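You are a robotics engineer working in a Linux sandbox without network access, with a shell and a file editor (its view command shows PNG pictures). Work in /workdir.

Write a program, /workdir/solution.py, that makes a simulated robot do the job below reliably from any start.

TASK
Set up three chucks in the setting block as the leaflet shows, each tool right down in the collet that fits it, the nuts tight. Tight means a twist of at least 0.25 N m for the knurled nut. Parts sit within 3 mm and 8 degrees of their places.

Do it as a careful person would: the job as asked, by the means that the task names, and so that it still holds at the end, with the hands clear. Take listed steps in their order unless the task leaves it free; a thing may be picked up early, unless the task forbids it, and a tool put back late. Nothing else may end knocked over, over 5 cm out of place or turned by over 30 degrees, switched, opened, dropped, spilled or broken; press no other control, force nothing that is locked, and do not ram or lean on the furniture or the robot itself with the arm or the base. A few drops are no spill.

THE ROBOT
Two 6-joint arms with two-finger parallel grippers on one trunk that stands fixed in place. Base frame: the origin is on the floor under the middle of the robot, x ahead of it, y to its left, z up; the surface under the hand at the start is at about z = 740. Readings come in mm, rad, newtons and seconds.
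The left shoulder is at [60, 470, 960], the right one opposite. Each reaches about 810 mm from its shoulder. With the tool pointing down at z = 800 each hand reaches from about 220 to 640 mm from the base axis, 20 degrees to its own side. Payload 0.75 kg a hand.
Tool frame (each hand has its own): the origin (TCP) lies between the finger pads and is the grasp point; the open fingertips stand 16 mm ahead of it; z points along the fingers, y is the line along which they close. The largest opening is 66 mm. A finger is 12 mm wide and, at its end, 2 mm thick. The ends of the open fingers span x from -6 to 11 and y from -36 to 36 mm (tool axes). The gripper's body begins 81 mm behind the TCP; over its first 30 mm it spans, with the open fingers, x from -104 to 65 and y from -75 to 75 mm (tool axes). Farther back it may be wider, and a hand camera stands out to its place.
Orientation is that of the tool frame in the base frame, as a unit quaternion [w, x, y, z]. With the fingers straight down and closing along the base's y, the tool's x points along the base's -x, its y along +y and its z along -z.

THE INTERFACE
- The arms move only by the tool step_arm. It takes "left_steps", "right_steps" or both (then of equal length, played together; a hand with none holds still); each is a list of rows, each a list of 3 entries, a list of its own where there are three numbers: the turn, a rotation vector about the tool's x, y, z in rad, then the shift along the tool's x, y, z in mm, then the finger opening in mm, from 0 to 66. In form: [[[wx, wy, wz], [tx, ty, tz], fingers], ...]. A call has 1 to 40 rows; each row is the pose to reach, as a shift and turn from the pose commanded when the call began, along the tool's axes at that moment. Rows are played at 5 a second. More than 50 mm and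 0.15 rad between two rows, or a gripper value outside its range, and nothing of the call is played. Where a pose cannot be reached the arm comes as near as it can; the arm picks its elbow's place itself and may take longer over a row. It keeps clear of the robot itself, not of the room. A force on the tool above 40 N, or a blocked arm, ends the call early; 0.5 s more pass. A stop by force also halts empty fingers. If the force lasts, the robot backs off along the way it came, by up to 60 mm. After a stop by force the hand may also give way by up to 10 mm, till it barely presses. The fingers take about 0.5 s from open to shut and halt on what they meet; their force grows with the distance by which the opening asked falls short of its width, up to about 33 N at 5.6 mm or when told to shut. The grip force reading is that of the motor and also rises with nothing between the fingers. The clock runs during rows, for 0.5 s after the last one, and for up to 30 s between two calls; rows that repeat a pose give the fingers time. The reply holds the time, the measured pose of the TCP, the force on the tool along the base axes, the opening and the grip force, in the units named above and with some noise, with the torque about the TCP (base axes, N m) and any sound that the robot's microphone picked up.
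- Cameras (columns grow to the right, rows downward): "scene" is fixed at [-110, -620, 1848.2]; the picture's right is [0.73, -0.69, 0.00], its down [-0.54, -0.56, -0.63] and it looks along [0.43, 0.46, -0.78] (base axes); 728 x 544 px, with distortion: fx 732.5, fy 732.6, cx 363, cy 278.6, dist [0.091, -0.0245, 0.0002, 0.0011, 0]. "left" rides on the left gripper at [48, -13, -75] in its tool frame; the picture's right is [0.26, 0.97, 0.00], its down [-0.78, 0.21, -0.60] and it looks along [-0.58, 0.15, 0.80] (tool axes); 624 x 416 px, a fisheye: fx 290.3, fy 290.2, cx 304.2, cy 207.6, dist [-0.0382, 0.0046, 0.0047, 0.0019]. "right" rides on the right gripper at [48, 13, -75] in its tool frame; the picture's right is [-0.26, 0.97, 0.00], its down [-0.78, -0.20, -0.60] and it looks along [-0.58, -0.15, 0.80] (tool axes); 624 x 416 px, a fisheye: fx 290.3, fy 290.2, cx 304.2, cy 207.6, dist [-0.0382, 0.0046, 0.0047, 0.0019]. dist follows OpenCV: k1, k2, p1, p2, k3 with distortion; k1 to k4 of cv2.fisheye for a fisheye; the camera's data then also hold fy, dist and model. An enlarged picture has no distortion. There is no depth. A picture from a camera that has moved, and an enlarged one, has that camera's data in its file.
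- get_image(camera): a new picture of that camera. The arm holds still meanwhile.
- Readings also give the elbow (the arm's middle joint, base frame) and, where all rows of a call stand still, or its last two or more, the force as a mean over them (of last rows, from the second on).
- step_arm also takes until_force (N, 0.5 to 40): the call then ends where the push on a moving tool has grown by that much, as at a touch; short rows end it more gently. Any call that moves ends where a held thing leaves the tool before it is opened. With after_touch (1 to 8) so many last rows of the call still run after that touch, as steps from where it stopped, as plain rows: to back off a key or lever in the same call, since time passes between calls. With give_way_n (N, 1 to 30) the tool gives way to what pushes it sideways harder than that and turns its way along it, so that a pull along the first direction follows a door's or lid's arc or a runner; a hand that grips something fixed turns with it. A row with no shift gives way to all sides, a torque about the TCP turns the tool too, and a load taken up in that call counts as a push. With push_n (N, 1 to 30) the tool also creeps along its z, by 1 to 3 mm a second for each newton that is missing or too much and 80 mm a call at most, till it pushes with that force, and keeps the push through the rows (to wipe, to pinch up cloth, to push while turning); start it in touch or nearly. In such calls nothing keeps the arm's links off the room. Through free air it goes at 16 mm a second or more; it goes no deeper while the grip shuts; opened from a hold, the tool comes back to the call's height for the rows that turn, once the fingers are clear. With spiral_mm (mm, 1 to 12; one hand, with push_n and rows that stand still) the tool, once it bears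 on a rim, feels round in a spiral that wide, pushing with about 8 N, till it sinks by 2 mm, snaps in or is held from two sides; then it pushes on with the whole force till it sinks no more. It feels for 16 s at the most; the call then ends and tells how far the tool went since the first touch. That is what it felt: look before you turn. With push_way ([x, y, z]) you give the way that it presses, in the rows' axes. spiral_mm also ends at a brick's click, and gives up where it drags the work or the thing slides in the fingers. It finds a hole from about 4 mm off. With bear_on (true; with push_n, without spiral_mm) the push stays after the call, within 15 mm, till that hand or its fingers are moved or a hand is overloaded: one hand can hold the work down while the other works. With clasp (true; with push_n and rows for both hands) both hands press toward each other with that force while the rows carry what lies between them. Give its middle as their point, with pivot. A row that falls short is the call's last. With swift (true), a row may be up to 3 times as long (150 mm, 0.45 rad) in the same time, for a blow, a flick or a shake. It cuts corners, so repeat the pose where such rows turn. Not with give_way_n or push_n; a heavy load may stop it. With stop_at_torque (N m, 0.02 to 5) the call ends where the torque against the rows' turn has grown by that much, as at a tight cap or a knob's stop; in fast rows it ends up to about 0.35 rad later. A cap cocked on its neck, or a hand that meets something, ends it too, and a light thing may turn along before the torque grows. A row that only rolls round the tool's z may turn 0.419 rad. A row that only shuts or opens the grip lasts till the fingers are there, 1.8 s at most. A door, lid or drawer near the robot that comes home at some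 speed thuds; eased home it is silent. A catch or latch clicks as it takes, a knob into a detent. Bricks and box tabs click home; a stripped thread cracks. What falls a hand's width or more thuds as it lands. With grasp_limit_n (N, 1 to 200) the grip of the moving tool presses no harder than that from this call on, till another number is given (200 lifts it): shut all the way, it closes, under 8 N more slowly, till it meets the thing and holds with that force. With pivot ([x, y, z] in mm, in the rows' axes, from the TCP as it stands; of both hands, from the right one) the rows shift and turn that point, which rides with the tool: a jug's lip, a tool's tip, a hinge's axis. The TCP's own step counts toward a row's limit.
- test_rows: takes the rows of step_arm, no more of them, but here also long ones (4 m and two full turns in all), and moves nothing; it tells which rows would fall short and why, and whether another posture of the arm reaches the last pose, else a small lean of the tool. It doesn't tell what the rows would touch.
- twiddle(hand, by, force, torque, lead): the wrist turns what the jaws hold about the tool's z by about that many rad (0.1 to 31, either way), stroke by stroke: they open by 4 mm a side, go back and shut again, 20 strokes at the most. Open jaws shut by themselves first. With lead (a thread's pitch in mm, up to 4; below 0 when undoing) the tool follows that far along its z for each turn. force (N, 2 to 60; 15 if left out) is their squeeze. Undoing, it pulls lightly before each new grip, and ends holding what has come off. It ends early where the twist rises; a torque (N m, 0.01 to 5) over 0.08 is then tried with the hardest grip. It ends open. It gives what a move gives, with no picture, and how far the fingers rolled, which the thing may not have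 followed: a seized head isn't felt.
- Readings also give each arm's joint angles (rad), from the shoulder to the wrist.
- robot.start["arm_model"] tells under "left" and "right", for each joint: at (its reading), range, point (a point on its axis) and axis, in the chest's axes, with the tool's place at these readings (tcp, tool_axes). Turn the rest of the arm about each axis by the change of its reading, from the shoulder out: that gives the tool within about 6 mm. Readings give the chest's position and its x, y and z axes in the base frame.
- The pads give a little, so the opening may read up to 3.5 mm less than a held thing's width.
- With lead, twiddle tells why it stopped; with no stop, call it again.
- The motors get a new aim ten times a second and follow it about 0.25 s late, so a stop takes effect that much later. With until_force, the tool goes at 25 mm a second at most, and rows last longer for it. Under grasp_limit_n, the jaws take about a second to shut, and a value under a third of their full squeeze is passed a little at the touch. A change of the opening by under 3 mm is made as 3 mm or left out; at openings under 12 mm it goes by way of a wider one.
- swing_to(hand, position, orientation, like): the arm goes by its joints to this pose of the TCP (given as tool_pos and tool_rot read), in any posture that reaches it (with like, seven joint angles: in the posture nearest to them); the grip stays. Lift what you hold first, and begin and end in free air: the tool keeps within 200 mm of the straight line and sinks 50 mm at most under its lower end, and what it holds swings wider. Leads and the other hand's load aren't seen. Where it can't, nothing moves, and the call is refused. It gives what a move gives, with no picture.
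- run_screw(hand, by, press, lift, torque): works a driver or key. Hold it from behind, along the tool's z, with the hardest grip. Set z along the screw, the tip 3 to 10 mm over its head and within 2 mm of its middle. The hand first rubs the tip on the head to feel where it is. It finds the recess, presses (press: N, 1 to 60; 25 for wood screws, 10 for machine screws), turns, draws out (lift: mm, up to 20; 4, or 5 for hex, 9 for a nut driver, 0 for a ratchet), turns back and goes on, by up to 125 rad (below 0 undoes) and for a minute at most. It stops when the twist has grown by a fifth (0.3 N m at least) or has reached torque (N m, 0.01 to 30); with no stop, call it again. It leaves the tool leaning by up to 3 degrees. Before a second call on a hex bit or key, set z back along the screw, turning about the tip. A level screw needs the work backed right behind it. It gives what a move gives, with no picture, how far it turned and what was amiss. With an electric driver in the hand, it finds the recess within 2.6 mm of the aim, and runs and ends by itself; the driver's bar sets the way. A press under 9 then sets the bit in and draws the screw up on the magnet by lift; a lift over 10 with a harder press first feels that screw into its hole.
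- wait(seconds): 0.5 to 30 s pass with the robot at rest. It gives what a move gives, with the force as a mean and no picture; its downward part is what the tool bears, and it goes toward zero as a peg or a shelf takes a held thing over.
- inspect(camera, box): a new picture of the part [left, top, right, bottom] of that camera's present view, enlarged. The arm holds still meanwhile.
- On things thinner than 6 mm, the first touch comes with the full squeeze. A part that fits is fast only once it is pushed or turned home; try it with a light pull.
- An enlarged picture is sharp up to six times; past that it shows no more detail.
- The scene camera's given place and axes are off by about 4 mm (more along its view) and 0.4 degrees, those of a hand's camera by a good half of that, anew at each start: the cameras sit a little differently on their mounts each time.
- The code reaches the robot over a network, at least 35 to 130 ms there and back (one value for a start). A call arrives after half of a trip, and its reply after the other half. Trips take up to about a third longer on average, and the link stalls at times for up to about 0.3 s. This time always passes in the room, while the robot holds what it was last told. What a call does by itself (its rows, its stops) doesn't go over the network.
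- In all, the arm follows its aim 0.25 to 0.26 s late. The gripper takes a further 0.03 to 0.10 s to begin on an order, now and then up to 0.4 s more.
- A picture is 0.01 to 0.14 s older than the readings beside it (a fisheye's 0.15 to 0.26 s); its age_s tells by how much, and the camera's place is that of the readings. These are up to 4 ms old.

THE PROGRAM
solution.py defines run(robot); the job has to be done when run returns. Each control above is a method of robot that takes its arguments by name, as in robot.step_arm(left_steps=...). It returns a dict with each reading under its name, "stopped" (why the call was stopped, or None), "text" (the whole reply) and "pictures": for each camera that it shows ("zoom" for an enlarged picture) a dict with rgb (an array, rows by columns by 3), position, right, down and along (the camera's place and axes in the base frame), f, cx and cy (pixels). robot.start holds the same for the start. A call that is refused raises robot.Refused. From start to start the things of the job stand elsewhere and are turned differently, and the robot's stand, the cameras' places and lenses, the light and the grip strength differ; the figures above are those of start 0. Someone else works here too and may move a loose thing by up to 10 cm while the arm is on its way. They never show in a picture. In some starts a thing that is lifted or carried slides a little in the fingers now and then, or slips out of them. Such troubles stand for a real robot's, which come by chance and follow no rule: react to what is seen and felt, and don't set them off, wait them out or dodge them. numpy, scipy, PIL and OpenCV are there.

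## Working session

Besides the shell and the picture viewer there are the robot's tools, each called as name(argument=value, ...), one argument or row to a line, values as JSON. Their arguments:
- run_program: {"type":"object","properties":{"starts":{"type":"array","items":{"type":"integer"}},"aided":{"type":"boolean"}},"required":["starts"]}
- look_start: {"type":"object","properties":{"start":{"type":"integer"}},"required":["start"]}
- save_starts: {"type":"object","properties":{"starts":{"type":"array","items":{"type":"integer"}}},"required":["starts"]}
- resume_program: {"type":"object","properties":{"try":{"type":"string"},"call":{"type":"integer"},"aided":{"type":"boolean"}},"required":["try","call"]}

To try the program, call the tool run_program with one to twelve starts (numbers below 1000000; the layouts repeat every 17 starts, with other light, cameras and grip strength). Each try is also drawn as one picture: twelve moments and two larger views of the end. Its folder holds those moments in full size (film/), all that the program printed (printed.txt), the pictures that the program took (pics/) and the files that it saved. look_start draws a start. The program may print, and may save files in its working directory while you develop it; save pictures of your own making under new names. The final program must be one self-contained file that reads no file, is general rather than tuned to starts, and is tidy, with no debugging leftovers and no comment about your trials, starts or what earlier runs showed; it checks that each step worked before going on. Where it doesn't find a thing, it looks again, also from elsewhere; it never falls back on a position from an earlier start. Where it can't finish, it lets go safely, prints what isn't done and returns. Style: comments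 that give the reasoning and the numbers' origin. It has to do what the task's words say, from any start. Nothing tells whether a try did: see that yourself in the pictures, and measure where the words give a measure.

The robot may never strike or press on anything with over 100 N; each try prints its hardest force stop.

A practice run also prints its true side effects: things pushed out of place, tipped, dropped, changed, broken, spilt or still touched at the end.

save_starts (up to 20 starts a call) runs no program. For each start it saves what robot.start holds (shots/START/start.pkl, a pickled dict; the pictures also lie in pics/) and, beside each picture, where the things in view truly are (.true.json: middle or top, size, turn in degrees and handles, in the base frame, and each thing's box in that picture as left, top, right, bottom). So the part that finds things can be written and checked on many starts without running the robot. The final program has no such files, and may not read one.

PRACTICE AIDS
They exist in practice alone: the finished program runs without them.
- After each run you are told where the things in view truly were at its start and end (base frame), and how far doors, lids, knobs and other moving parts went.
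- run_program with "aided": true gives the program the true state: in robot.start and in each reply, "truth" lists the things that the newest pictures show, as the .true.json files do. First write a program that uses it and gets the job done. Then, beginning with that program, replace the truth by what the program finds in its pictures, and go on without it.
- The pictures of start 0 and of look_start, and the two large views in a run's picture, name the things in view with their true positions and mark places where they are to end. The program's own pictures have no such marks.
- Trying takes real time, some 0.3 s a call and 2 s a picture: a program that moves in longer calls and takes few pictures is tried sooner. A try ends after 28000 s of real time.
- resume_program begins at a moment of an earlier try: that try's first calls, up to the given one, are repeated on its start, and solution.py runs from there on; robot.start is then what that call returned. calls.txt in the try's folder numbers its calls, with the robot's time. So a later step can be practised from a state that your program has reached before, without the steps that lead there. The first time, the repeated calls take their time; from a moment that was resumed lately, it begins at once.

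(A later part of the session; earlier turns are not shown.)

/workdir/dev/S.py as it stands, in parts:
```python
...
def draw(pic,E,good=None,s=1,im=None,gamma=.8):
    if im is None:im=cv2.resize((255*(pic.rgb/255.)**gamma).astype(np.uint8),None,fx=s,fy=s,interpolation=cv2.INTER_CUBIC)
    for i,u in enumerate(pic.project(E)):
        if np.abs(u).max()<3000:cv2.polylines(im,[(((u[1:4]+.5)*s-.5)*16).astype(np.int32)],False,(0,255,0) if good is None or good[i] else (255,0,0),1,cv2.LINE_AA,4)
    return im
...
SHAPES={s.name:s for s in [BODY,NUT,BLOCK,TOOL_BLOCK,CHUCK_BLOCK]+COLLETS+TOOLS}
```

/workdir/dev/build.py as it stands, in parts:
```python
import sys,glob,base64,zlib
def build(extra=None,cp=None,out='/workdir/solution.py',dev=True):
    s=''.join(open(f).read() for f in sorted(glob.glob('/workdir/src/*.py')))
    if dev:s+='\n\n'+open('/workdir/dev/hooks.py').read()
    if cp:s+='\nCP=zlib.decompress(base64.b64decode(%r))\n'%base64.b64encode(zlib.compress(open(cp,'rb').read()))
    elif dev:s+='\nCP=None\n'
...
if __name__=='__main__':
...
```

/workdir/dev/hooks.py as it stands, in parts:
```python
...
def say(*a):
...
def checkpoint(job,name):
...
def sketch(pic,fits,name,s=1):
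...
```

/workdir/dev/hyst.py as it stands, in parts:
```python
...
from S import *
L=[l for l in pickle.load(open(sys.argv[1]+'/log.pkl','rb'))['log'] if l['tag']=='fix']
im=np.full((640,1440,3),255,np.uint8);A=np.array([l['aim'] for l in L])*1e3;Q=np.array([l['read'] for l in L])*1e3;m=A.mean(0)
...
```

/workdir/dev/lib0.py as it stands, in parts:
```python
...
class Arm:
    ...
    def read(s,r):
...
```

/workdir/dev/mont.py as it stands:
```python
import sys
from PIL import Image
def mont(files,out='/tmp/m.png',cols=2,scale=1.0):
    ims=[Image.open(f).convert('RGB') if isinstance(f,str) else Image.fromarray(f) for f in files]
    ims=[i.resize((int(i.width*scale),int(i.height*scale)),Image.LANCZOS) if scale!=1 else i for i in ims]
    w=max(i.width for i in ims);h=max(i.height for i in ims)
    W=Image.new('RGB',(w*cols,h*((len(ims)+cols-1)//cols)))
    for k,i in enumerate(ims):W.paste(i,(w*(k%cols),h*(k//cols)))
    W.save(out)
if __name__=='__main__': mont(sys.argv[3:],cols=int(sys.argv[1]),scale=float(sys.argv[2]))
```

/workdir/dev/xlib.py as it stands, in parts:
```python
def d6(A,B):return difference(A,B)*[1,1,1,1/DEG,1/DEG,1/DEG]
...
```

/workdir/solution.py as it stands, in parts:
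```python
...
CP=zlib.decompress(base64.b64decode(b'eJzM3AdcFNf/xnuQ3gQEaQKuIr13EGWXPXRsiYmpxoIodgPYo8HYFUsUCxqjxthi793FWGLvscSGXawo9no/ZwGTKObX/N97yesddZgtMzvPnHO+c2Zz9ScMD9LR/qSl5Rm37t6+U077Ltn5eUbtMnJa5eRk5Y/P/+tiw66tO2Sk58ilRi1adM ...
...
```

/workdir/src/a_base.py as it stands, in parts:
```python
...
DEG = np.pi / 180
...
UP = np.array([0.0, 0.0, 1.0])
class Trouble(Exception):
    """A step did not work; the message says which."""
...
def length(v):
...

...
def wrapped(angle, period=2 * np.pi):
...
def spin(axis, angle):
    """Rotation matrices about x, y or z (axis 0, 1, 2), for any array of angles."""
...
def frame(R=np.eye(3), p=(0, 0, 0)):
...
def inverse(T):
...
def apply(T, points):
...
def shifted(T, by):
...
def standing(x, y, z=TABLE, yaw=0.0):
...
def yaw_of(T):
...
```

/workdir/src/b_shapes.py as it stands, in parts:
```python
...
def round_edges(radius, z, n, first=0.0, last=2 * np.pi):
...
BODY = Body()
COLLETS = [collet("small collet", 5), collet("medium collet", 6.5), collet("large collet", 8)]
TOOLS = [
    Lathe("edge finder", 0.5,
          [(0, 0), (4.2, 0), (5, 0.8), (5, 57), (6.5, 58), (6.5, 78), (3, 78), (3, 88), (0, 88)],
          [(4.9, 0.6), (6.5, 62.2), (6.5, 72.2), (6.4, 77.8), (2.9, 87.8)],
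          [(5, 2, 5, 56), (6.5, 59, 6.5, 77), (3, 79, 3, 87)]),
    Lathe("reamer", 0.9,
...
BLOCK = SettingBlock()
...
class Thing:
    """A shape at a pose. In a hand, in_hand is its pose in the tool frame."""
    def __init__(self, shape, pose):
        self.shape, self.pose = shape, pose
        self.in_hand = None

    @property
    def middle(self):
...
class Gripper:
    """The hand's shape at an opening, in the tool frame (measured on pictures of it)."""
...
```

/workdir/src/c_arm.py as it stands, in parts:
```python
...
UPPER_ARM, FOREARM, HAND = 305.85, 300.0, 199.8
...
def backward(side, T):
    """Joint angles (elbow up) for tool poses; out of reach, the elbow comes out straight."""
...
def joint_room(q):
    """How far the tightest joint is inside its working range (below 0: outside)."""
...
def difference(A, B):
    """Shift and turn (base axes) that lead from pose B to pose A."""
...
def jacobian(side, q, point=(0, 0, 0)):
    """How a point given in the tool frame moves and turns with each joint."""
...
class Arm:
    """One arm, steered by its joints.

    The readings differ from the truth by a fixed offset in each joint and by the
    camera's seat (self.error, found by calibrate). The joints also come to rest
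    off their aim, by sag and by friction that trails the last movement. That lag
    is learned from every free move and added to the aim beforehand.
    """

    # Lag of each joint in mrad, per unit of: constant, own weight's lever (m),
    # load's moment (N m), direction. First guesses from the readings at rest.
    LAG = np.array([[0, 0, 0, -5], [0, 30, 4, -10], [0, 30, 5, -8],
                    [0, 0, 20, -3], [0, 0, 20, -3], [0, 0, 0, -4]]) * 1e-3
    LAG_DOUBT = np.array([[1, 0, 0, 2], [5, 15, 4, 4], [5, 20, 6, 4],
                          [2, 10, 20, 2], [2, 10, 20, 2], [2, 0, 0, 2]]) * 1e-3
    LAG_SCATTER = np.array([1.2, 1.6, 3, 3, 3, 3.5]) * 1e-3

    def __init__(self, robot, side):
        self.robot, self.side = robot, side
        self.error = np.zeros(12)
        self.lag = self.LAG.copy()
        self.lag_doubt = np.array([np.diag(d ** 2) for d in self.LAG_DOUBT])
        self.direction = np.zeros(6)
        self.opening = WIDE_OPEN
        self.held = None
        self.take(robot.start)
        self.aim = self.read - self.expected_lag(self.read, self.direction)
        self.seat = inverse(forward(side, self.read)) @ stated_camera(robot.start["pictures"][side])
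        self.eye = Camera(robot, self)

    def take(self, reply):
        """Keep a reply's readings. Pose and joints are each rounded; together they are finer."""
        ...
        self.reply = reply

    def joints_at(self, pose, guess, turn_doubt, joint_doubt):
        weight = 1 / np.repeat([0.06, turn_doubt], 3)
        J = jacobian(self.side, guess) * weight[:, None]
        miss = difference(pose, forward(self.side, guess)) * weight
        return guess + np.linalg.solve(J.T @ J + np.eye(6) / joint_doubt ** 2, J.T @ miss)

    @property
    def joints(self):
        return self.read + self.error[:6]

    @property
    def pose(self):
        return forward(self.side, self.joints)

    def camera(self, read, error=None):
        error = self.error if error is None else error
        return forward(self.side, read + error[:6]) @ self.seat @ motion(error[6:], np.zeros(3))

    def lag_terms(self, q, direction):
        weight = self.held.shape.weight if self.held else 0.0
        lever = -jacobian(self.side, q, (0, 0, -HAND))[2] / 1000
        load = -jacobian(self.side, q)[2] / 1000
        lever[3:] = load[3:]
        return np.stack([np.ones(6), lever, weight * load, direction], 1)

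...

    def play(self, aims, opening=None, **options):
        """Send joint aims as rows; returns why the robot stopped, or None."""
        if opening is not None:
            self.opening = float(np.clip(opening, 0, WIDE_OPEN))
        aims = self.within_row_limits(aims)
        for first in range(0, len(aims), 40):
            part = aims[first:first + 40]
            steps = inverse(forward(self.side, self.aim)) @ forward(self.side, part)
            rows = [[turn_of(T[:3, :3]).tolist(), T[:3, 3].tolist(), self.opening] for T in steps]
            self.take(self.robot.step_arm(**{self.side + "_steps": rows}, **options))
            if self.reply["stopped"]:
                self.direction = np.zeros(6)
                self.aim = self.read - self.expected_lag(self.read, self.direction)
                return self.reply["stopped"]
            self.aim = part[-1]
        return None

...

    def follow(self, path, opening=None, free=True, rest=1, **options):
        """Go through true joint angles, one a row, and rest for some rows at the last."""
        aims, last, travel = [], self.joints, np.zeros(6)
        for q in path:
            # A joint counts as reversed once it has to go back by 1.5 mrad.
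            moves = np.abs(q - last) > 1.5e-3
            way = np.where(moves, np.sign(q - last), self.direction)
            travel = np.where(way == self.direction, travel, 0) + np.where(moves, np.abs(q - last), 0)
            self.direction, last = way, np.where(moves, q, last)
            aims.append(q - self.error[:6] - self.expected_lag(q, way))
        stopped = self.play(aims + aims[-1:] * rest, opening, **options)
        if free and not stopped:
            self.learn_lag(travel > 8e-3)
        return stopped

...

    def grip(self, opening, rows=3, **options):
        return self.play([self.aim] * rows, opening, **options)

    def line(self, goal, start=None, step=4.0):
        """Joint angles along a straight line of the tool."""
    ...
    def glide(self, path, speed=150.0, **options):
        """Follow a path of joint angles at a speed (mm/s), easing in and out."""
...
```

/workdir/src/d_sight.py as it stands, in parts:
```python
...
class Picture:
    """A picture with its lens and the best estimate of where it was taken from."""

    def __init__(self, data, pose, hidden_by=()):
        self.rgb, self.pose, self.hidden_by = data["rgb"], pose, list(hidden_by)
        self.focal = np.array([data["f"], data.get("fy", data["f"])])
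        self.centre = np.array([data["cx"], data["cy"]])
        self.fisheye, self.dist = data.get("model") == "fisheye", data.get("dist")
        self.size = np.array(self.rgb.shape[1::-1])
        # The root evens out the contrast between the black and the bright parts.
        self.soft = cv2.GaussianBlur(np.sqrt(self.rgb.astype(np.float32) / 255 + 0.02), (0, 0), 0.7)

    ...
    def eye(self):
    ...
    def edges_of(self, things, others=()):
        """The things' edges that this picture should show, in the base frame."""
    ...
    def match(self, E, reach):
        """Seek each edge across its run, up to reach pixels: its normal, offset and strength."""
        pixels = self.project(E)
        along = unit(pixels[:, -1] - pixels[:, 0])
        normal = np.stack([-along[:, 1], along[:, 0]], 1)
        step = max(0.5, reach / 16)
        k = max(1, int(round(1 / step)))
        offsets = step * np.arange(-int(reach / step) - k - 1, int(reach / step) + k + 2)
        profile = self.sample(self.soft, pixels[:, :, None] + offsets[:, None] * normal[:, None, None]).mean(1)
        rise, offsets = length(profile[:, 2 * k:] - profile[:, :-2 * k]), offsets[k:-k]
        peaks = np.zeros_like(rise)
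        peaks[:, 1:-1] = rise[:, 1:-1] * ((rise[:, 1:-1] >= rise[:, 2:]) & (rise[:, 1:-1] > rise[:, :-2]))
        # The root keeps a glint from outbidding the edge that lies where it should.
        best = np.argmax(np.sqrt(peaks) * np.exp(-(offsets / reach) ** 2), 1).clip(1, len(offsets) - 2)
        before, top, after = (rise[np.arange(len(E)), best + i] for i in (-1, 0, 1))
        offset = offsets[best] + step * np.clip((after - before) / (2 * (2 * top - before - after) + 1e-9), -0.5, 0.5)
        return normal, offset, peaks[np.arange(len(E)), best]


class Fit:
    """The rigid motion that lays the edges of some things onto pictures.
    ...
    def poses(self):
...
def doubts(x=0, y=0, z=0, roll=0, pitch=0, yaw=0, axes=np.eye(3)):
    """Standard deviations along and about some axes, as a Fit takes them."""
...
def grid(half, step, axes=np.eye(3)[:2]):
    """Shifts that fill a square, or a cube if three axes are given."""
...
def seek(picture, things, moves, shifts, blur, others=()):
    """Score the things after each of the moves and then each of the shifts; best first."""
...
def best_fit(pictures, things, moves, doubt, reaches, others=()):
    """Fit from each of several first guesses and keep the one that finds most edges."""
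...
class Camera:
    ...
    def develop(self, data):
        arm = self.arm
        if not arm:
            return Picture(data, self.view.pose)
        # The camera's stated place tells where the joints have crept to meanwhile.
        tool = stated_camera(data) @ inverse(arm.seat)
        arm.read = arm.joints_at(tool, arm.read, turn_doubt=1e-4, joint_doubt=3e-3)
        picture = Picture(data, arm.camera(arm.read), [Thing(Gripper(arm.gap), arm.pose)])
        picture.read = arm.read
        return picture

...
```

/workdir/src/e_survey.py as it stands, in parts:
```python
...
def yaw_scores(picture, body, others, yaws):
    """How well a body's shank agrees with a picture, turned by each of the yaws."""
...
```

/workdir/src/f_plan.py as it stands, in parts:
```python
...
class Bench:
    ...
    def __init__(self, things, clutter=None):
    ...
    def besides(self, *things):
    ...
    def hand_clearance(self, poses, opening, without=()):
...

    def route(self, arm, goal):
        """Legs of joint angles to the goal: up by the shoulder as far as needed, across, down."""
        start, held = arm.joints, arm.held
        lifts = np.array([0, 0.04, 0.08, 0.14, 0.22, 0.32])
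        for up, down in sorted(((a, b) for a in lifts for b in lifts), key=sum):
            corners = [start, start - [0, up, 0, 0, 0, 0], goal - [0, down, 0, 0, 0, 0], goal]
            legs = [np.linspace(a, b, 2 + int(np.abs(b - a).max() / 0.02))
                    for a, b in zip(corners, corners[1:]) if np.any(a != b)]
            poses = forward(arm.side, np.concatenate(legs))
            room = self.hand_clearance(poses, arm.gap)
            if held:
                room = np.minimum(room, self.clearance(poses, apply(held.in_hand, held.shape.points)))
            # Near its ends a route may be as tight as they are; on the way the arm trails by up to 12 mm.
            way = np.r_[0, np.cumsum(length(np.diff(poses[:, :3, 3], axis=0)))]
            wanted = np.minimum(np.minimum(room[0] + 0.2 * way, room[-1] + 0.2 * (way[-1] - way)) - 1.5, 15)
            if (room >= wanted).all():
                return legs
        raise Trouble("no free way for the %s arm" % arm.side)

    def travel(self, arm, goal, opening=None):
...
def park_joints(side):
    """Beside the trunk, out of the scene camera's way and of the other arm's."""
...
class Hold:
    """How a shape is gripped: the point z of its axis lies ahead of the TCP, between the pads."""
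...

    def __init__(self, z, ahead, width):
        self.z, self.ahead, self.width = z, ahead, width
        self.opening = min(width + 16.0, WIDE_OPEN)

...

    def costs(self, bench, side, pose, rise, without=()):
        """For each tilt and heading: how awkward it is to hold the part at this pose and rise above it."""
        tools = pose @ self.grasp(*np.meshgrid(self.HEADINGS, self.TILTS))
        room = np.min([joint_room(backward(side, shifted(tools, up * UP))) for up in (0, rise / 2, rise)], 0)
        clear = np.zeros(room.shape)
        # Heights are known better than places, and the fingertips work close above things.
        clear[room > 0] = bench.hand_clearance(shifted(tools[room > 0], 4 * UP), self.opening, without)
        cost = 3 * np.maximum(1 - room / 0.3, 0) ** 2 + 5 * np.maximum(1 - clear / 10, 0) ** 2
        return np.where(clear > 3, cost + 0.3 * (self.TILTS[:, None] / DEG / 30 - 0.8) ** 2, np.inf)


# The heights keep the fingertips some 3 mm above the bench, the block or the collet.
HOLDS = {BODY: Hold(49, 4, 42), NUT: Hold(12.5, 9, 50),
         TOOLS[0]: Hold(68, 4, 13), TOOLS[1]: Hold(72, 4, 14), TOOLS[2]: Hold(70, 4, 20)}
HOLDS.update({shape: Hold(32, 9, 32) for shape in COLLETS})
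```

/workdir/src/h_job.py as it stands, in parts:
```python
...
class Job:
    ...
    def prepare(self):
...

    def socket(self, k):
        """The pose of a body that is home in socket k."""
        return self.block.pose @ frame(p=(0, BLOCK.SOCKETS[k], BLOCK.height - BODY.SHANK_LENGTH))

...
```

```bash
cd /workdir
python3 - <<'E'
p='/workdir/src/c_arm.py';s=open(p).read()
a=s.index("    # Lag of each joint in mrad");b=s.index("    def __init__(self, robot, side):")
s=s[:a]+'''    # Lag of each joint in mrad, per unit of: constant, own weight's lever (m), load's
    # moment (N m), direction, direction times moment. From the readings at rest.
    LAG = np.array([[0, 0, 25, -5, 0], [-3, 48, 7, -11, -2], [0, 32, 6, -6, -1],
                    [0, 9, 40, -4, 0], [0, 10, 22, -3, 0], [0, 0, 40, -5, 0]]) * 1e-3
    LAG_DOUBT = np.array([[1, 0, 0, 1, 0], [4, 8, 2, 3, 1], [4, 10, 2, 3, 1],
                          [2, 5, 10, 2, 0], [2, 5, 5, 2, 0], [2, 0, 0, 2, 0]]) * 1e-3
    LAG_SCATTER = np.array([1.2, 3, 5, 3, 4.5, 3]) * 1e-3

'''+s[b:]
a=s.index("    def lag_terms(");b=s.index("    def play(")
s=s[:a]+'''    def lag_terms(self, q, direction, push=0.0):
        """Pushing down on something acts on the joints like a load that pulls up."""
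        at = self.held.in_hand[:3, 3] if self.held else np.zeros(3)
        weight = self.held.shape.weight if self.held else 0.0
        lever = -jacobian(self.side, q, (0, 0, -HAND))[2] / 1000
        load = -jacobian(self.side, q, at)[2] / 1000
        lever[3:] = load[3:]
        return np.stack([np.ones(6), lever, (weight - push) * load, direction, direction * weight * np.abs(load)], 1)

    def expected_lag(self, q, direction, push=0.0):
        return (self.lag * self.lag_terms(q, direction, push)).sum(1)

    def learn_lag(self, moved):
        terms = self.lag_terms(self.read, self.direction)
        for j in np.flatnonzero(moved):
            P, h = self.lag_doubt[j], terms[j]
            spread = h @ P @ h + self.LAG_SCATTER[j] ** 2
            surprise = self.read[j] - self.aim[j] - self.lag[j] @ h
            if surprise ** 2 < 16 * spread:
                self.lag[j] += P @ h / spread * surprise
                P -= np.outer(P @ h, P @ h) / spread
                P[[0, 3], [0, 3]] += (self.LAG_SCATTER[j] * np.array([0.15, 0.07])) ** 2

'''+s[b:]
s=s.replace("def follow(self, path, opening=None, free=True, rest=1, **options):","def follow(self, path, opening=None, free=True, rest=1, push=0.0, **options):")
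s=s.replace("aims.append(q - self.error[:6] - self.expected_lag(q, way))","aims.append(q - self.error[:6] - self.expected_lag(q, way, push))")
s=s.replace("self.learn_lag(travel > 8e-3)","self.learn_lag(travel > 3e-3)")
s=s.replace('''    def grip(self, opening, rows=3, **options):
        return self.play([self.aim] * rows, opening, **options)
''','''    def grip(self, opening, rows=2, **options):
        return self.play([self.aim] * rows, opening, **options)

    def relax(self, opening=None, push=0.0):
        """Aim at where the arm is, so that it leans on nothing."""
        self.direction = np.zeros(6)
        return self.follow([self.joints], opening, free=False, push=push)

    @property
    def held_pose(self):
        return self.pose @ self.held.in_hand

    def holding_at(self, pose):
        """The tool pose that puts the held part at a pose."""
        return pose @ inverse(self.held.in_hand)
''')
open(p,'w').write(s)

p='/workdir/src/f_plan.py';s=open(p).read()
a=s.index("    def costs(self, bench");b=s.index("# The heights keep")
s=s[:a]+'''    @property
    def grasps(self):
        return self.grasp(*np.meshgrid(self.HEADINGS, self.TILTS))


'''+s[b:]
s=s.replace('''    def route(self, arm, goal):''','''    def awkwardness(self, side, tools, opening, rise, without=()):
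        """A cost for working at each of the tool poses and rising from it; infinite where it can't be done."""
        room = np.min([joint_room(backward(side, shifted(tools, up * UP))) for up in (0, rise / 2, rise)], 0)
        clear = np.zeros(room.shape)
        # Heights are known better than places, and the fingertips work close above things.
        clear[room > 0] = self.hand_clearance(shifted(tools[room > 0], 4 * UP), opening, without)
        # The straighter the elbow and the flatter the hand, the more the hand scatters and yields.
        straight = np.maximum(1.3 - backward(side, tools)[..., 2], 0)
        cost = (3 * np.maximum(1 - room / 0.25, 0) ** 2 + 5 * np.maximum(1 - clear / 10, 0) ** 2
                + 1.5 * straight ** 2 + 0.3 * (np.arccos(-tools[..., 2, 2].clip(-1, 1)) / (30 * DEG) - 0.8) ** 2)
        return np.where(clear > 3, cost, np.inf)

    def route(self, arm, goal):''')
open(p,'w').write(s)

p='/workdir/src/d_sight.py';s=open(p).read()
s=s.replace('''    def __init__(self, data, pose, hidden_by=()):
        self.rgb, self.pose, self.hidden_by = data["rgb"], pose, list(hidden_by)''','''    def __init__(self, data, pose, hidden_by=(), blur=0.7):
        self.rgb, self.pose, self.hidden_by, self.blur = data["rgb"], pose, list(hidden_by), blur''')
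s=s.replace("+ 0.02), (0, 0), 0.7)","+ 0.02), (0, 0), blur)")
s=s.replace("k = max(1, int(round(1 / step)))","k = max(1, int(round(1.4 * self.blur / step)))")
s=s.replace('''        picture = Picture(data, arm.camera(arm.read), [Thing(Gripper(arm.gap), arm.pose)])''','''        # A hand camera's enlargements are soft and grainy; more blur costs them no detail.
        picture = Picture(data, arm.camera(arm.read), [Thing(Gripper(arm.gap), arm.pose)],
                          0.7 if data.get("model") == "fisheye" else 1.1)''')
open(p,'w').write(s)

p='/workdir/src/b_shapes.py';s=open(p).read()
s=s.replace('''        self.in_hand = None
''','''        self.in_hand = None
        self.yaw_known = False
''');open(p,'w').write(s)
p='/workdir/src/h_job.py';s=open(p).read()
s=s[:s.index("    def socket(self, k):")]
open(p,'w').write(s)
E
cat > src/i_work.py <<'E'
    # ----------------------------------------------------------------- looking

    def locate(self, arm, part, slack):
        """Find a resting part in the hand's picture, within slack of where it is thought to be."""
        others = self.bench.besides(part)
        picture = arm.eye.take(apply(part.pose, part.shape.points), slack + 3)
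        moves = seek(picture, [part], [np.eye(4)], grid(slack, 0.7), 0.5, others)
        fit = best_fit([picture], [part], moves, doubts(2, 2, 0.4, 0.004, 0.004), (1.5, 1, 0.5, 0.4), others)
        if fit.share < 0.6:
            return False
        part.pose = fit.poses[0]
        if part.shape is BODY:
            self.read_yaw(picture, part)
        return True

    def read_yaw(self, picture, body):
        others = self.bench.besides(body)
        yaws = np.arange(0, 180, 3) * DEG
        scores = yaw_scores(picture, body, others, yaws)
        best = yaws[scores.argmax()]
        rival = scores[np.abs(wrapped(yaws - best, np.pi)) > 15 * DEG].max()
        say("yaw", round((yaw_of(body.pose) + best) / DEG % 180), "%.3f %.3f" % (scores.max(), rival))
        if scores.max() > 0.1 and scores.max() > 1.12 * rival:
            body.pose = body.pose @ standing(0, 0, 0, wrapped(best, np.pi))
            body.pose = Fit([picture], [body], doubts(0.3, 0.3, 0.3, 0.002, 0.002, 0.04), (1, 0.5, 0.4), others).poses[0]
            body.yaw_known = True

    def look_in_hand(self, arm, also=np.zeros((0, 3)), fresh=False):
        """Measure how the part sits in the fingers; the picture also takes in some points."""
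        part, axes = arm.held, arm.pose[:3, :3]
        part.pose = arm.held_pose
        picture = arm.eye.take(np.vstack([apply(part.pose, part.shape.points), also]), 3)
        part.pose = arm.held_pose
        # Between flat pads a part can only slide along them and swivel about the line that joins them.
        doubt = doubts(1, 2 if fresh else 0.2, 1, 0.01 if fresh else 0.002, 0.02, 0.01 if fresh else 0.002, axes)
        if part.shape is BODY:
            doubt = np.hstack([doubt, doubts(yaw=0.05 if fresh else 0.01, axes=part.pose[:3, :3])])
        fit = Fit([picture], [part], doubt, (2, 1, 0.5, 0.4) if fresh else (1, 0.5, 0.4),
                  self.bench.besides(part), pivot=arm.pose[:3, 3])
        part.pose = fit.poses[0]
        if part.shape is BODY and not part.yaw_known:
            self.read_yaw(picture, part)
        say("in hand", difference(inverse(arm.pose) @ part.pose, part.in_hand) * [1, 1, 1, 57, 57, 57], fit.good, fit.seen)
        part.in_hand = inverse(arm.pose) @ part.pose
        return picture

    # ------------------------------------------------------- picking, carrying

    def best_grasp(self, part, goal, rise, prefer=None):
        """The arm and the grasp that suit both the part's place and its goal, and their cost."""
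        hold, bench, found = HOLDS[part.shape], self.bench, []
        for arm in self.arms:
            here = bench.awkwardness(arm.side, part.pose @ hold.grasps, hold.opening, hold.rise)
            there = bench.awkwardness(arm.side, goal @ hold.grasps, hold.opening, rise, [part])
            if part.yaw_known:
                there = np.minimum(there, np.roll(there, len(hold.HEADINGS) // 2, 1))
            else:
                there = there.min(1, keepdims=True)
            # A grasp that doesn't suit the goal still serves to set the part down elsewhere.
            cost = here + np.minimum(1.5 * there, self.DETOUR)
            t, h = np.unravel_index(cost.argmin(), cost.shape)
            found.append((cost[t, h], arm, hold.grasps[t, h]))
        return min(found, key=lambda f: f[0])

    DETOUR = 8.0

    def clear_for(self, arm):
        for other in self.arms:
            if other is not arm and np.abs(other.joints - park_joints(other.side)).max() > 0.1:
                self.bench.travel(other, park_joints(other.side))

    def pick(self, part, goal, rise):
        hold = HOLDS[part.shape]
        for attempt in range(4):
            known = part.yaw_known
            cost, arm, grasp = self.best_grasp(part, goal, rise)
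            if not np.isfinite(cost):
                raise Trouble("no hand can take the " + part.shape.name)
            tool = part.pose @ grasp
            say("pick", part.shape.name, part.pose[:3, 3], arm.side, "cost %.1f tilt %.0f" % (cost, np.arccos(-tool[2, 2]) / DEG))
            self.clear_for(arm)
            self.bench.travel(arm, backward(arm.side, shifted(tool, hold.rise * UP)), hold.opening)
            for slack in (10, 3, 3):
                before = part.pose[:3, 3]
                if not self.locate(arm, part, slack):
                    raise Trouble("lost sight of the " + part.shape.name)
                tool = shifted(tool, part.pose[:3, 3] - before)
                miss = (tool[:3, 3] - arm.pose[:3, 3])
                say("seen", part.pose[:3, 3] - before, "miss", miss)
                if length(miss) < 2.5 or part.yaw_known != known:
                    break
                arm.glide(arm.line(tool), speed=60)
            if part.yaw_known != known:
                if miss[2] > -20:
                    arm.glide(arm.line(shifted(tool, hold.rise * UP)), speed=100)
                continue
            arm.grip(0)
            say("gap", arm.gap)
            part.in_hand, arm.held = inverse(arm.pose) @ part.pose, part
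            self.look_in_hand(arm, fresh=True)
            arm.glide(arm.line(shifted(arm.pose, hold.rise * UP)), speed=80)
            if part.shape is BODY and not part.yaw_known:
                self.look_in_hand(arm)
            return arm
        raise Trouble("could not take the " + part.shape.name)

    def best_turn(self, arm, goal, rise, keyed):
        """The goal, turned about its axis as suits the hand, and the cost."""
        part = arm.held
        goals = goal @ frame(spin(2, np.array([0, np.pi]) if keyed else Hold.HEADINGS))
        cost = self.bench.awkwardness(arm.side, arm.holding_at(goals), HOLDS[part.shape].opening, rise)
        return cost.min(), goals[cost.argmin()]

    def lower(self, arm, goal, touch, most):
        """Lower the held part to a pose in short steps, pushing with up to most newtons where it
        is held up; it touches nothing above the height touch. Returns how far it stays above."""
        push, lowest = 0.0, np.inf
        for _ in range(60):
            left = arm.held_pose[2, 3] - goal[2, 3]
            say("  lower", difference(arm.held_pose, goal) * [1, 1, 1, 57, 57, 57], push, arm.force)
            if left < 0.7 or push > most:
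                break
            push = max(push - 2, 0) if left < lowest - 1 else push + 1.5 * (left < touch + 1)
            lowest = min(lowest, left)
            step = shifted(goal, (left - 3) * UP)
            if arm.follow([backward(arm.side, arm.holding_at(step))], free=left > touch + 6, push=push):
                raise Trouble("stopped: %s" % arm.reply["stopped"])
        return left

    def let_go(self, arm, rise):
        part = arm.held
        part.pose, part.in_hand, arm.held = arm.held_pose, None, None
        arm.relax(HOLDS[part.shape].opening)
        arm.glide(arm.line(shifted(arm.pose, rise * UP)), speed=80)

    def insert(self, arm, goal, depth, onto):
        """Put the held part into a hole that it enters depth above the goal. onto: the things round the hole."""
        part = arm.held
        self.bench.travel(arm, backward(arm.side, arm.holding_at(shifted(goal, (depth + 20) * UP))))
        seen = goal
        for attempt in range(8):
            arm.glide(arm.line(arm.holding_at(shifted(seen, (depth + 9) * UP))), speed=50)
            picture = self.look_in_hand(arm, apply(goal, round_edges(24, depth, 4)[:, 0]))
            fit = Fit([picture], onto, doubts(2, 2, 0.5, 0.002, 0.002, 0.004), (2, 1, 0.5, 0.4),
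                      self.bench.besides(*onto), pivot=goal[:3, 3])
            seen = fit.move @ goal
            say("target", fit.doubt @ fit.u * [1, 1, 1, 57, 57, 57], fit.good, fit.seen)
            sketch(picture, [fit], "hover")
            left = self.lower(arm, seen, depth, 6)
            if left < depth - 5:
                return left
        raise Trouble("the %s does not go in" % part.shape.name)

    def socket(self, k):
        """The pose of a body that is home in socket k."""
        return self.block.pose @ frame(p=(0, BLOCK.SOCKETS[k], BLOCK.height - BODY.SHANK_LENGTH))
E
python3 - <<'E'
p='/workdir/src/f_plan.py';s=open(p).read()
s=s.replace('''    def __init__(self, z, ahead, width):
        self.z, self.ahead, self.width = z, ahead, width''','''    def __init__(self, z, ahead, width, rise=40.0):
        self.z, self.ahead, self.width, self.rise = z, ahead, width, rise''')
s=s.replace("Hold(68, 4, 13), TOOLS[1]: Hold(72, 4, 14), TOOLS[2]: Hold(70, 4, 20)","Hold(68, 4, 13, 48), TOOLS[1]: Hold(72, 4, 14, 48), TOOLS[2]: Hold(70, 4, 20, 48)")
open(p,'w').write(s)
E
cat > dev/x7.py <<'E'
def main(job):
    if not CP:
        job.prepare();del job.sightings,job.scene_fit;checkpoint(job,'prep')
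    B=job.bench;job.stacks=[[],[],[]]
    bodies=sorted([t for t in B.things if t.shape is BODY],key=lambda t:-t.pose[1,3])
    def put(k,part,z,depth,stop=0):
        seat=shifted(job.socket(k),z*UP);goal=shifted(seat,stop*UP)
        arm=job.pick(part,goal,depth+20)
        c,goal=job.best_turn(arm,goal,depth+20,part.shape is BODY);say('turn cost',c)
        if not np.isfinite(c):raise Trouble('relay')
        left=job.insert(arm,goal,depth,[job.block]+job.stacks[k]);job.let_go(arm,40)
        part.pose=shifted(goal,-stop*UP)
        pic=arm.eye.take(apply(part.pose,part.shape.points),8)
        g=Fit([pic],[job.block]+job.stacks[k],doubts(2,2,.5,.002,.002,.004),(2,1,.5,.4),[part],pivot=goal[:3,3]);pic.pose=inverse(g.move)@pic.pose
        oth=B.besides(part);mv=seek(pic,[part],[np.eye(4)],np.arange(-12,12,.4)[:,None]*UP,.4,oth)
        f=best_fit([pic],[part],mv,doubts(.5,.5,2,.02,.02),(1.5,1,.5,.4),oth);sketch(pic,[f],'seated')
        say('SEATED',part.shape.name,left,d6(f.poses[0],part.pose),f.good,f.seen);job.stacks[k].append(part);checkpoint(job,'%s%d'%(part.shape.name.split()[-1],k))
    for k in range(3):put(k,bodies[k],0,32)
    for k in range(3):put(k,[t for t in B.things if t.shape is COLLETS[k]][0],38,20,8)
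    for k in range(3):put(k,[t for t in B.things if t.shape is TOOLS[k]][0],38,40)
E
python3 dev/build.py dev/xlib.py dev/x7.py
```

```text
(no output)
```

run_program(
  starts=[17,21],
)

```text
start 17: the program ran to its end; ended at 130 s after 65 calls; force stops 0; side effects: chuck is still touched; picture: runs/020_start17/film.png
truly, at the start (base frame, mm): chuck body middle [366.0, -28.0, 773.0], turned 127.0 degrees; small collet middle [253.0, 115.0, 760.0], turned -25.0 degrees; edge finder middle [498.0, -332.0, 790.0], turned -99.0 degrees; chuck body middle [484.0, 56.0, 773.0], turned 146.0 degrees; medium collet middle [329.0, 114.0, 760.0], turned -135.0 degrees; reamer middle [444.0, -323.0, 794.0], turned -99.0 degrees; chuck body middle [404.0, -114.0, 773.0], turned 67.0 degrees; large collet middle [261.0, 13.0, 760.0], turned 49.0 degrees; test bar middle [552.0, -341.0, 788.0], turned -99.0 degrees; knurled nut middle [333.0, -126.0, 752.0], turned -95.0 degrees; knurled nut middle [336.0, -236.0, 752.0], turned 63.0 degrees; knurled nut middle [274.0, -337.0, 752.0], turned -81.0 degrees; tool block middle [498.0, -332.0, 757.0], turned -99.0 degrees; locking pin middle [350.0, 266.0, 764.0], turned -90.0 degrees; chuck block middle [479.0, 100.0, 755.0], turned -83.0 degrees; pin rest middle [350.0, 255.0, 752.0], turned -90.0 degrees
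truly, at the end (base frame, mm): chuck body middle [366.0, -28.0, 773.0], turned 127.0 degrees; small collet middle [253.0, 115.0, 760.0], turned -25.0 degrees; edge finder middle [498.0, -332.0, 790.0], turned -99.0 degrees; chuck body middle [485.0, 55.0, 812.0], turned 146.0 degrees; medium collet middle [329.0, 114.0, 760.0], turned -135.0 degrees; reamer middle [444.0, -323.0, 794.0], turned -99.0 degrees; chuck body middle [404.0, -114.0, 773.0], turned 67.0 degrees; large collet middle [261.0, 13.0, 760.0], turned 49.0 degrees; test bar middle [552.0, -341.0, 788.0], turned -99.0 degrees; knurled nut middle [333.0, -126.0, 752.0], turned -95.0 degrees; knurled nut middle [336.0, -236.0, 752.0], turned 63.0 degrees; knurled nut middle [274.0, -337.0, 752.0], turned -81.0 degrees; chuck block middle [479.0, 100.0, 755.0], turned -83.0 degrees; locking pin middle [350.0, 266.0, 764.0], turned -90.0 degrees; pin rest middle [350.0, 255.0, 752.0], turned -90.0 degrees; leaflet middle [737.0, -128.0, 873.0], turned -96.0 degrees

start 21: the program ran to its end; ended at 137 s after 54 calls; force stops 0; side effects: none; picture: runs/020_start21/film.png
truly, at the start (base frame, mm): chuck body middle [499.0, 304.0, 773.0], turned -114.0 degrees; small collet middle [339.0, 172.0, 760.0], turned -15.0 degrees; edge finder middle [453.0, -229.0, 790.0], turned -60.0 degrees; chuck body middle [386.0, 87.0, 773.0], turned 53.0 degrees; medium collet middle [425.0, 249.0, 760.0], turned -2.0 degrees; reamer middle [405.0, -256.0, 794.0], turned -60.0 degrees; chuck body middle [388.0, -18.0, 773.0], turned 83.0 degrees; large collet middle [282.0, 78.0, 760.0], turned 83.0 degrees; test bar middle [501.0, -201.0, 788.0], turned -60.0 degrees; knurled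 nut middle [278.0, -15.0, 752.0], turned -94.0 degrees; knurled nut middle [375.0, -112.0, 752.0], turned -66.0 degrees; knurled nut middle [302.0, -230.0, 752.0], turned -94.0 degrees; tool block middle [453.0, -229.0, 757.0], turned -60.0 degrees; locking pin middle [350.0, 366.0, 764.0], turned -90.0 degrees; pin rest middle [350.0, 355.0, 752.0], turned -90.0 degrees; chuck block middle [475.0, 182.0, 755.0], turned -90.0 degrees
truly, at the end (base frame, mm): chuck body middle [499.0, 304.0, 773.0], turned -114.0 degrees; small collet middle [339.0, 172.0, 760.0], turned -15.0 degrees; edge finder middle [453.0, -229.0, 790.0], turned -60.0 degrees; chuck body middle [386.0, 87.0, 773.0], turned 53.0 degrees; medium collet middle [425.0, 249.0, 760.0], turned -2.0 degrees; reamer middle [405.0, -256.0, 794.0], turned -60.0 degrees; chuck body middle [388.0, -18.0, 773.0], turned 83.0 degrees; large collet middle [282.0, 78.0, 760.0], turned 83.0 degrees; test bar middle [501.0, -201.0, 788.0], turned -60.0 degrees; knurled nut middle [278.0, -15.0, 752.0], turned -94.0 degrees; knurled nut middle [375.0, -112.0, 752.0], turned -66.0 degrees; knurled nut middle [302.0, -230.0, 752.0], turned -94.0 degrees; chuck block middle [475.0, 182.0, 755.0], turned -90.0 degrees; locking pin middle [350.0, 366.0, 764.0], turned -90.0 degrees; pin rest middle [350.0, 355.0, 752.0], turned -90.0 degrees; letter h type middle [363.0, 481.0, 767.0], turned -90.0 degrees
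```

```bash
cd /workdir && for s in 17 21; do grep -v '^ ' runs/020_start$s/out.txt | cut -c1-150; done; cat > dev/P.py <<'E'
from S import *
def pics(d,cond=lambda r:True):
    """logged pictures of a run as (record, Picture)"""
    P=[r for r in pickle.load(open(d+'/log.pkl','rb'))['pics']];F={}
    for f in glob.glob(d+'/pics/*.json'):
        if 'true' in f:continue
        c=json.load(open(f));F.setdefault((round(c['cx'],1),round(c['cy'],1)),[]).append(f)
    for r in P:
        if not cond(r):continue
        for f in F.get(r['key'][:2],[]):
            rgb=cv2.imread(f.replace('.json','.png'))[...,::-1].copy()
            if int(rgb[::16,::16].sum())==r['key'][2]:
                c=json.load(open(f));c['rgb']=rgb;hand=r['cam']!='scene'
                th=[Thing(SHAPES[n],T) for n,T,h in r['things'] if n in SHAPES];r['held']=([t for t,x in zip(th,r['things']) if x[2]]+[None])[0];r['T']=th;r['file']=f
                yield r,Picture(c,r['pose'],[Thing(Gripper(r['gap']),r['tool'])] if hand else [],1.1 if hand and c.get('model')!='fisheye' else .7);break
E
cat > /tmp/t2.py <<'E'
import sys;sys.path.insert(0,'dev')
from P import *
o=[]
for s in(17,21):
  for r,p in pics('runs/020_start%d'%s,lambda r:r['cam']!='scene' and r['things']):
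    t=min([t for t in r['T'] if t.shape is BODY],key=lambda t:length(t.middle-r['tool'][:3,3]));o.append(draw(p,p.edges_of([t],r['T'])))
mont(o[:8],cols=4,scale=.65)
E
python3 /tmp/t2.py
```

```text
[57 106] checkpoint prep
[57 106] pick chuck body [485.27  58.9  740.  ] left cost 0.9 tilt 35
[59 124] yaw 36 0.001 -0.002
[59 124] seen [ 0.33 -1.88  0.14] miss [ -0.04  -1.6  -39.64]
[61 126] yaw 156 0.017 0.015
[61 126] seen [-0.9   1.32 -0.39] miss [-0.6   1.32  0.56]
[62 128] gap 40.9
[63 128] yaw 21 0.017 0.016
[63 128] in hand [ 0.17 -1.    0.45 -0.18 -0.14  0.02] 60 74
[65 129] yaw 57 0.228 0.171
[65 129] in hand [  0.28   0.06  -0.01 -31.79   0.19 -45.29] 70 97
[65 129] turn cost inf
[65 129] Traceback (most recent call last):
<run_path>.Trouble: relay

[65 129] real 136.521906375885
[52 120] checkpoint prep
[52 120] pick chuck body [499.25 309.05 740.  ] left cost 0.7 tilt 20
[54 136] Traceback (most recent call last):
<run_path>.Trouble: lost sight of the chuck body

[54 136] real 124.39105916023254
```

```bash
cd /workdir; wc -l src/*.py dev/*.py; ls runs
```

```text
    99 src/a_base.py
   247 src/b_shapes.py
   240 src/c_arm.py
   291 src/d_sight.py
   176 src/e_survey.py
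   110 src/f_plan.py
    88 src/g_calibrate.py
    46 src/h_job.py
   156 src/i_work.py
    15 dev/P.py
    22 dev/S.py
    12 dev/build.py
    26 dev/cal1.py
    34 dev/cal2.py
    53 dev/cal3.py
    72 dev/hooks.py
     9 dev/hyst.py
   103 dev/lib0.py
    10 dev/mont.py
     9 dev/mos.py
    18 dev/plot.py
    28 dev/prof.py
    27 dev/sag.py
    71 dev/util.py
    66 dev/vis0.py
    11 dev/x1.py
    13 dev/x2.py
    20 dev/x3.py
    26 dev/x4.py
    10 dev/x5.py
    11 dev/x6.py
    20 dev/x7.py
    10 dev/xlib.py
  2149 total
002_start2
003_start2
004_start13
004_start6
005_start13
006_start13
007_start13
007_start6
008_start13
008_start6
009_start13
010_start13
011_start13
012_start13
012_start4
013_start17
013_start18
013_start19
013_start20
013_start21
013_start22
013_start23
013_start24
013_start25
013_start26
013_start27
013_start28
014_start17
014_start19
014_start22
014_start26
015_start19
016_start19
017_start19
018_start19
019_start19
020_start17
020_start21
```

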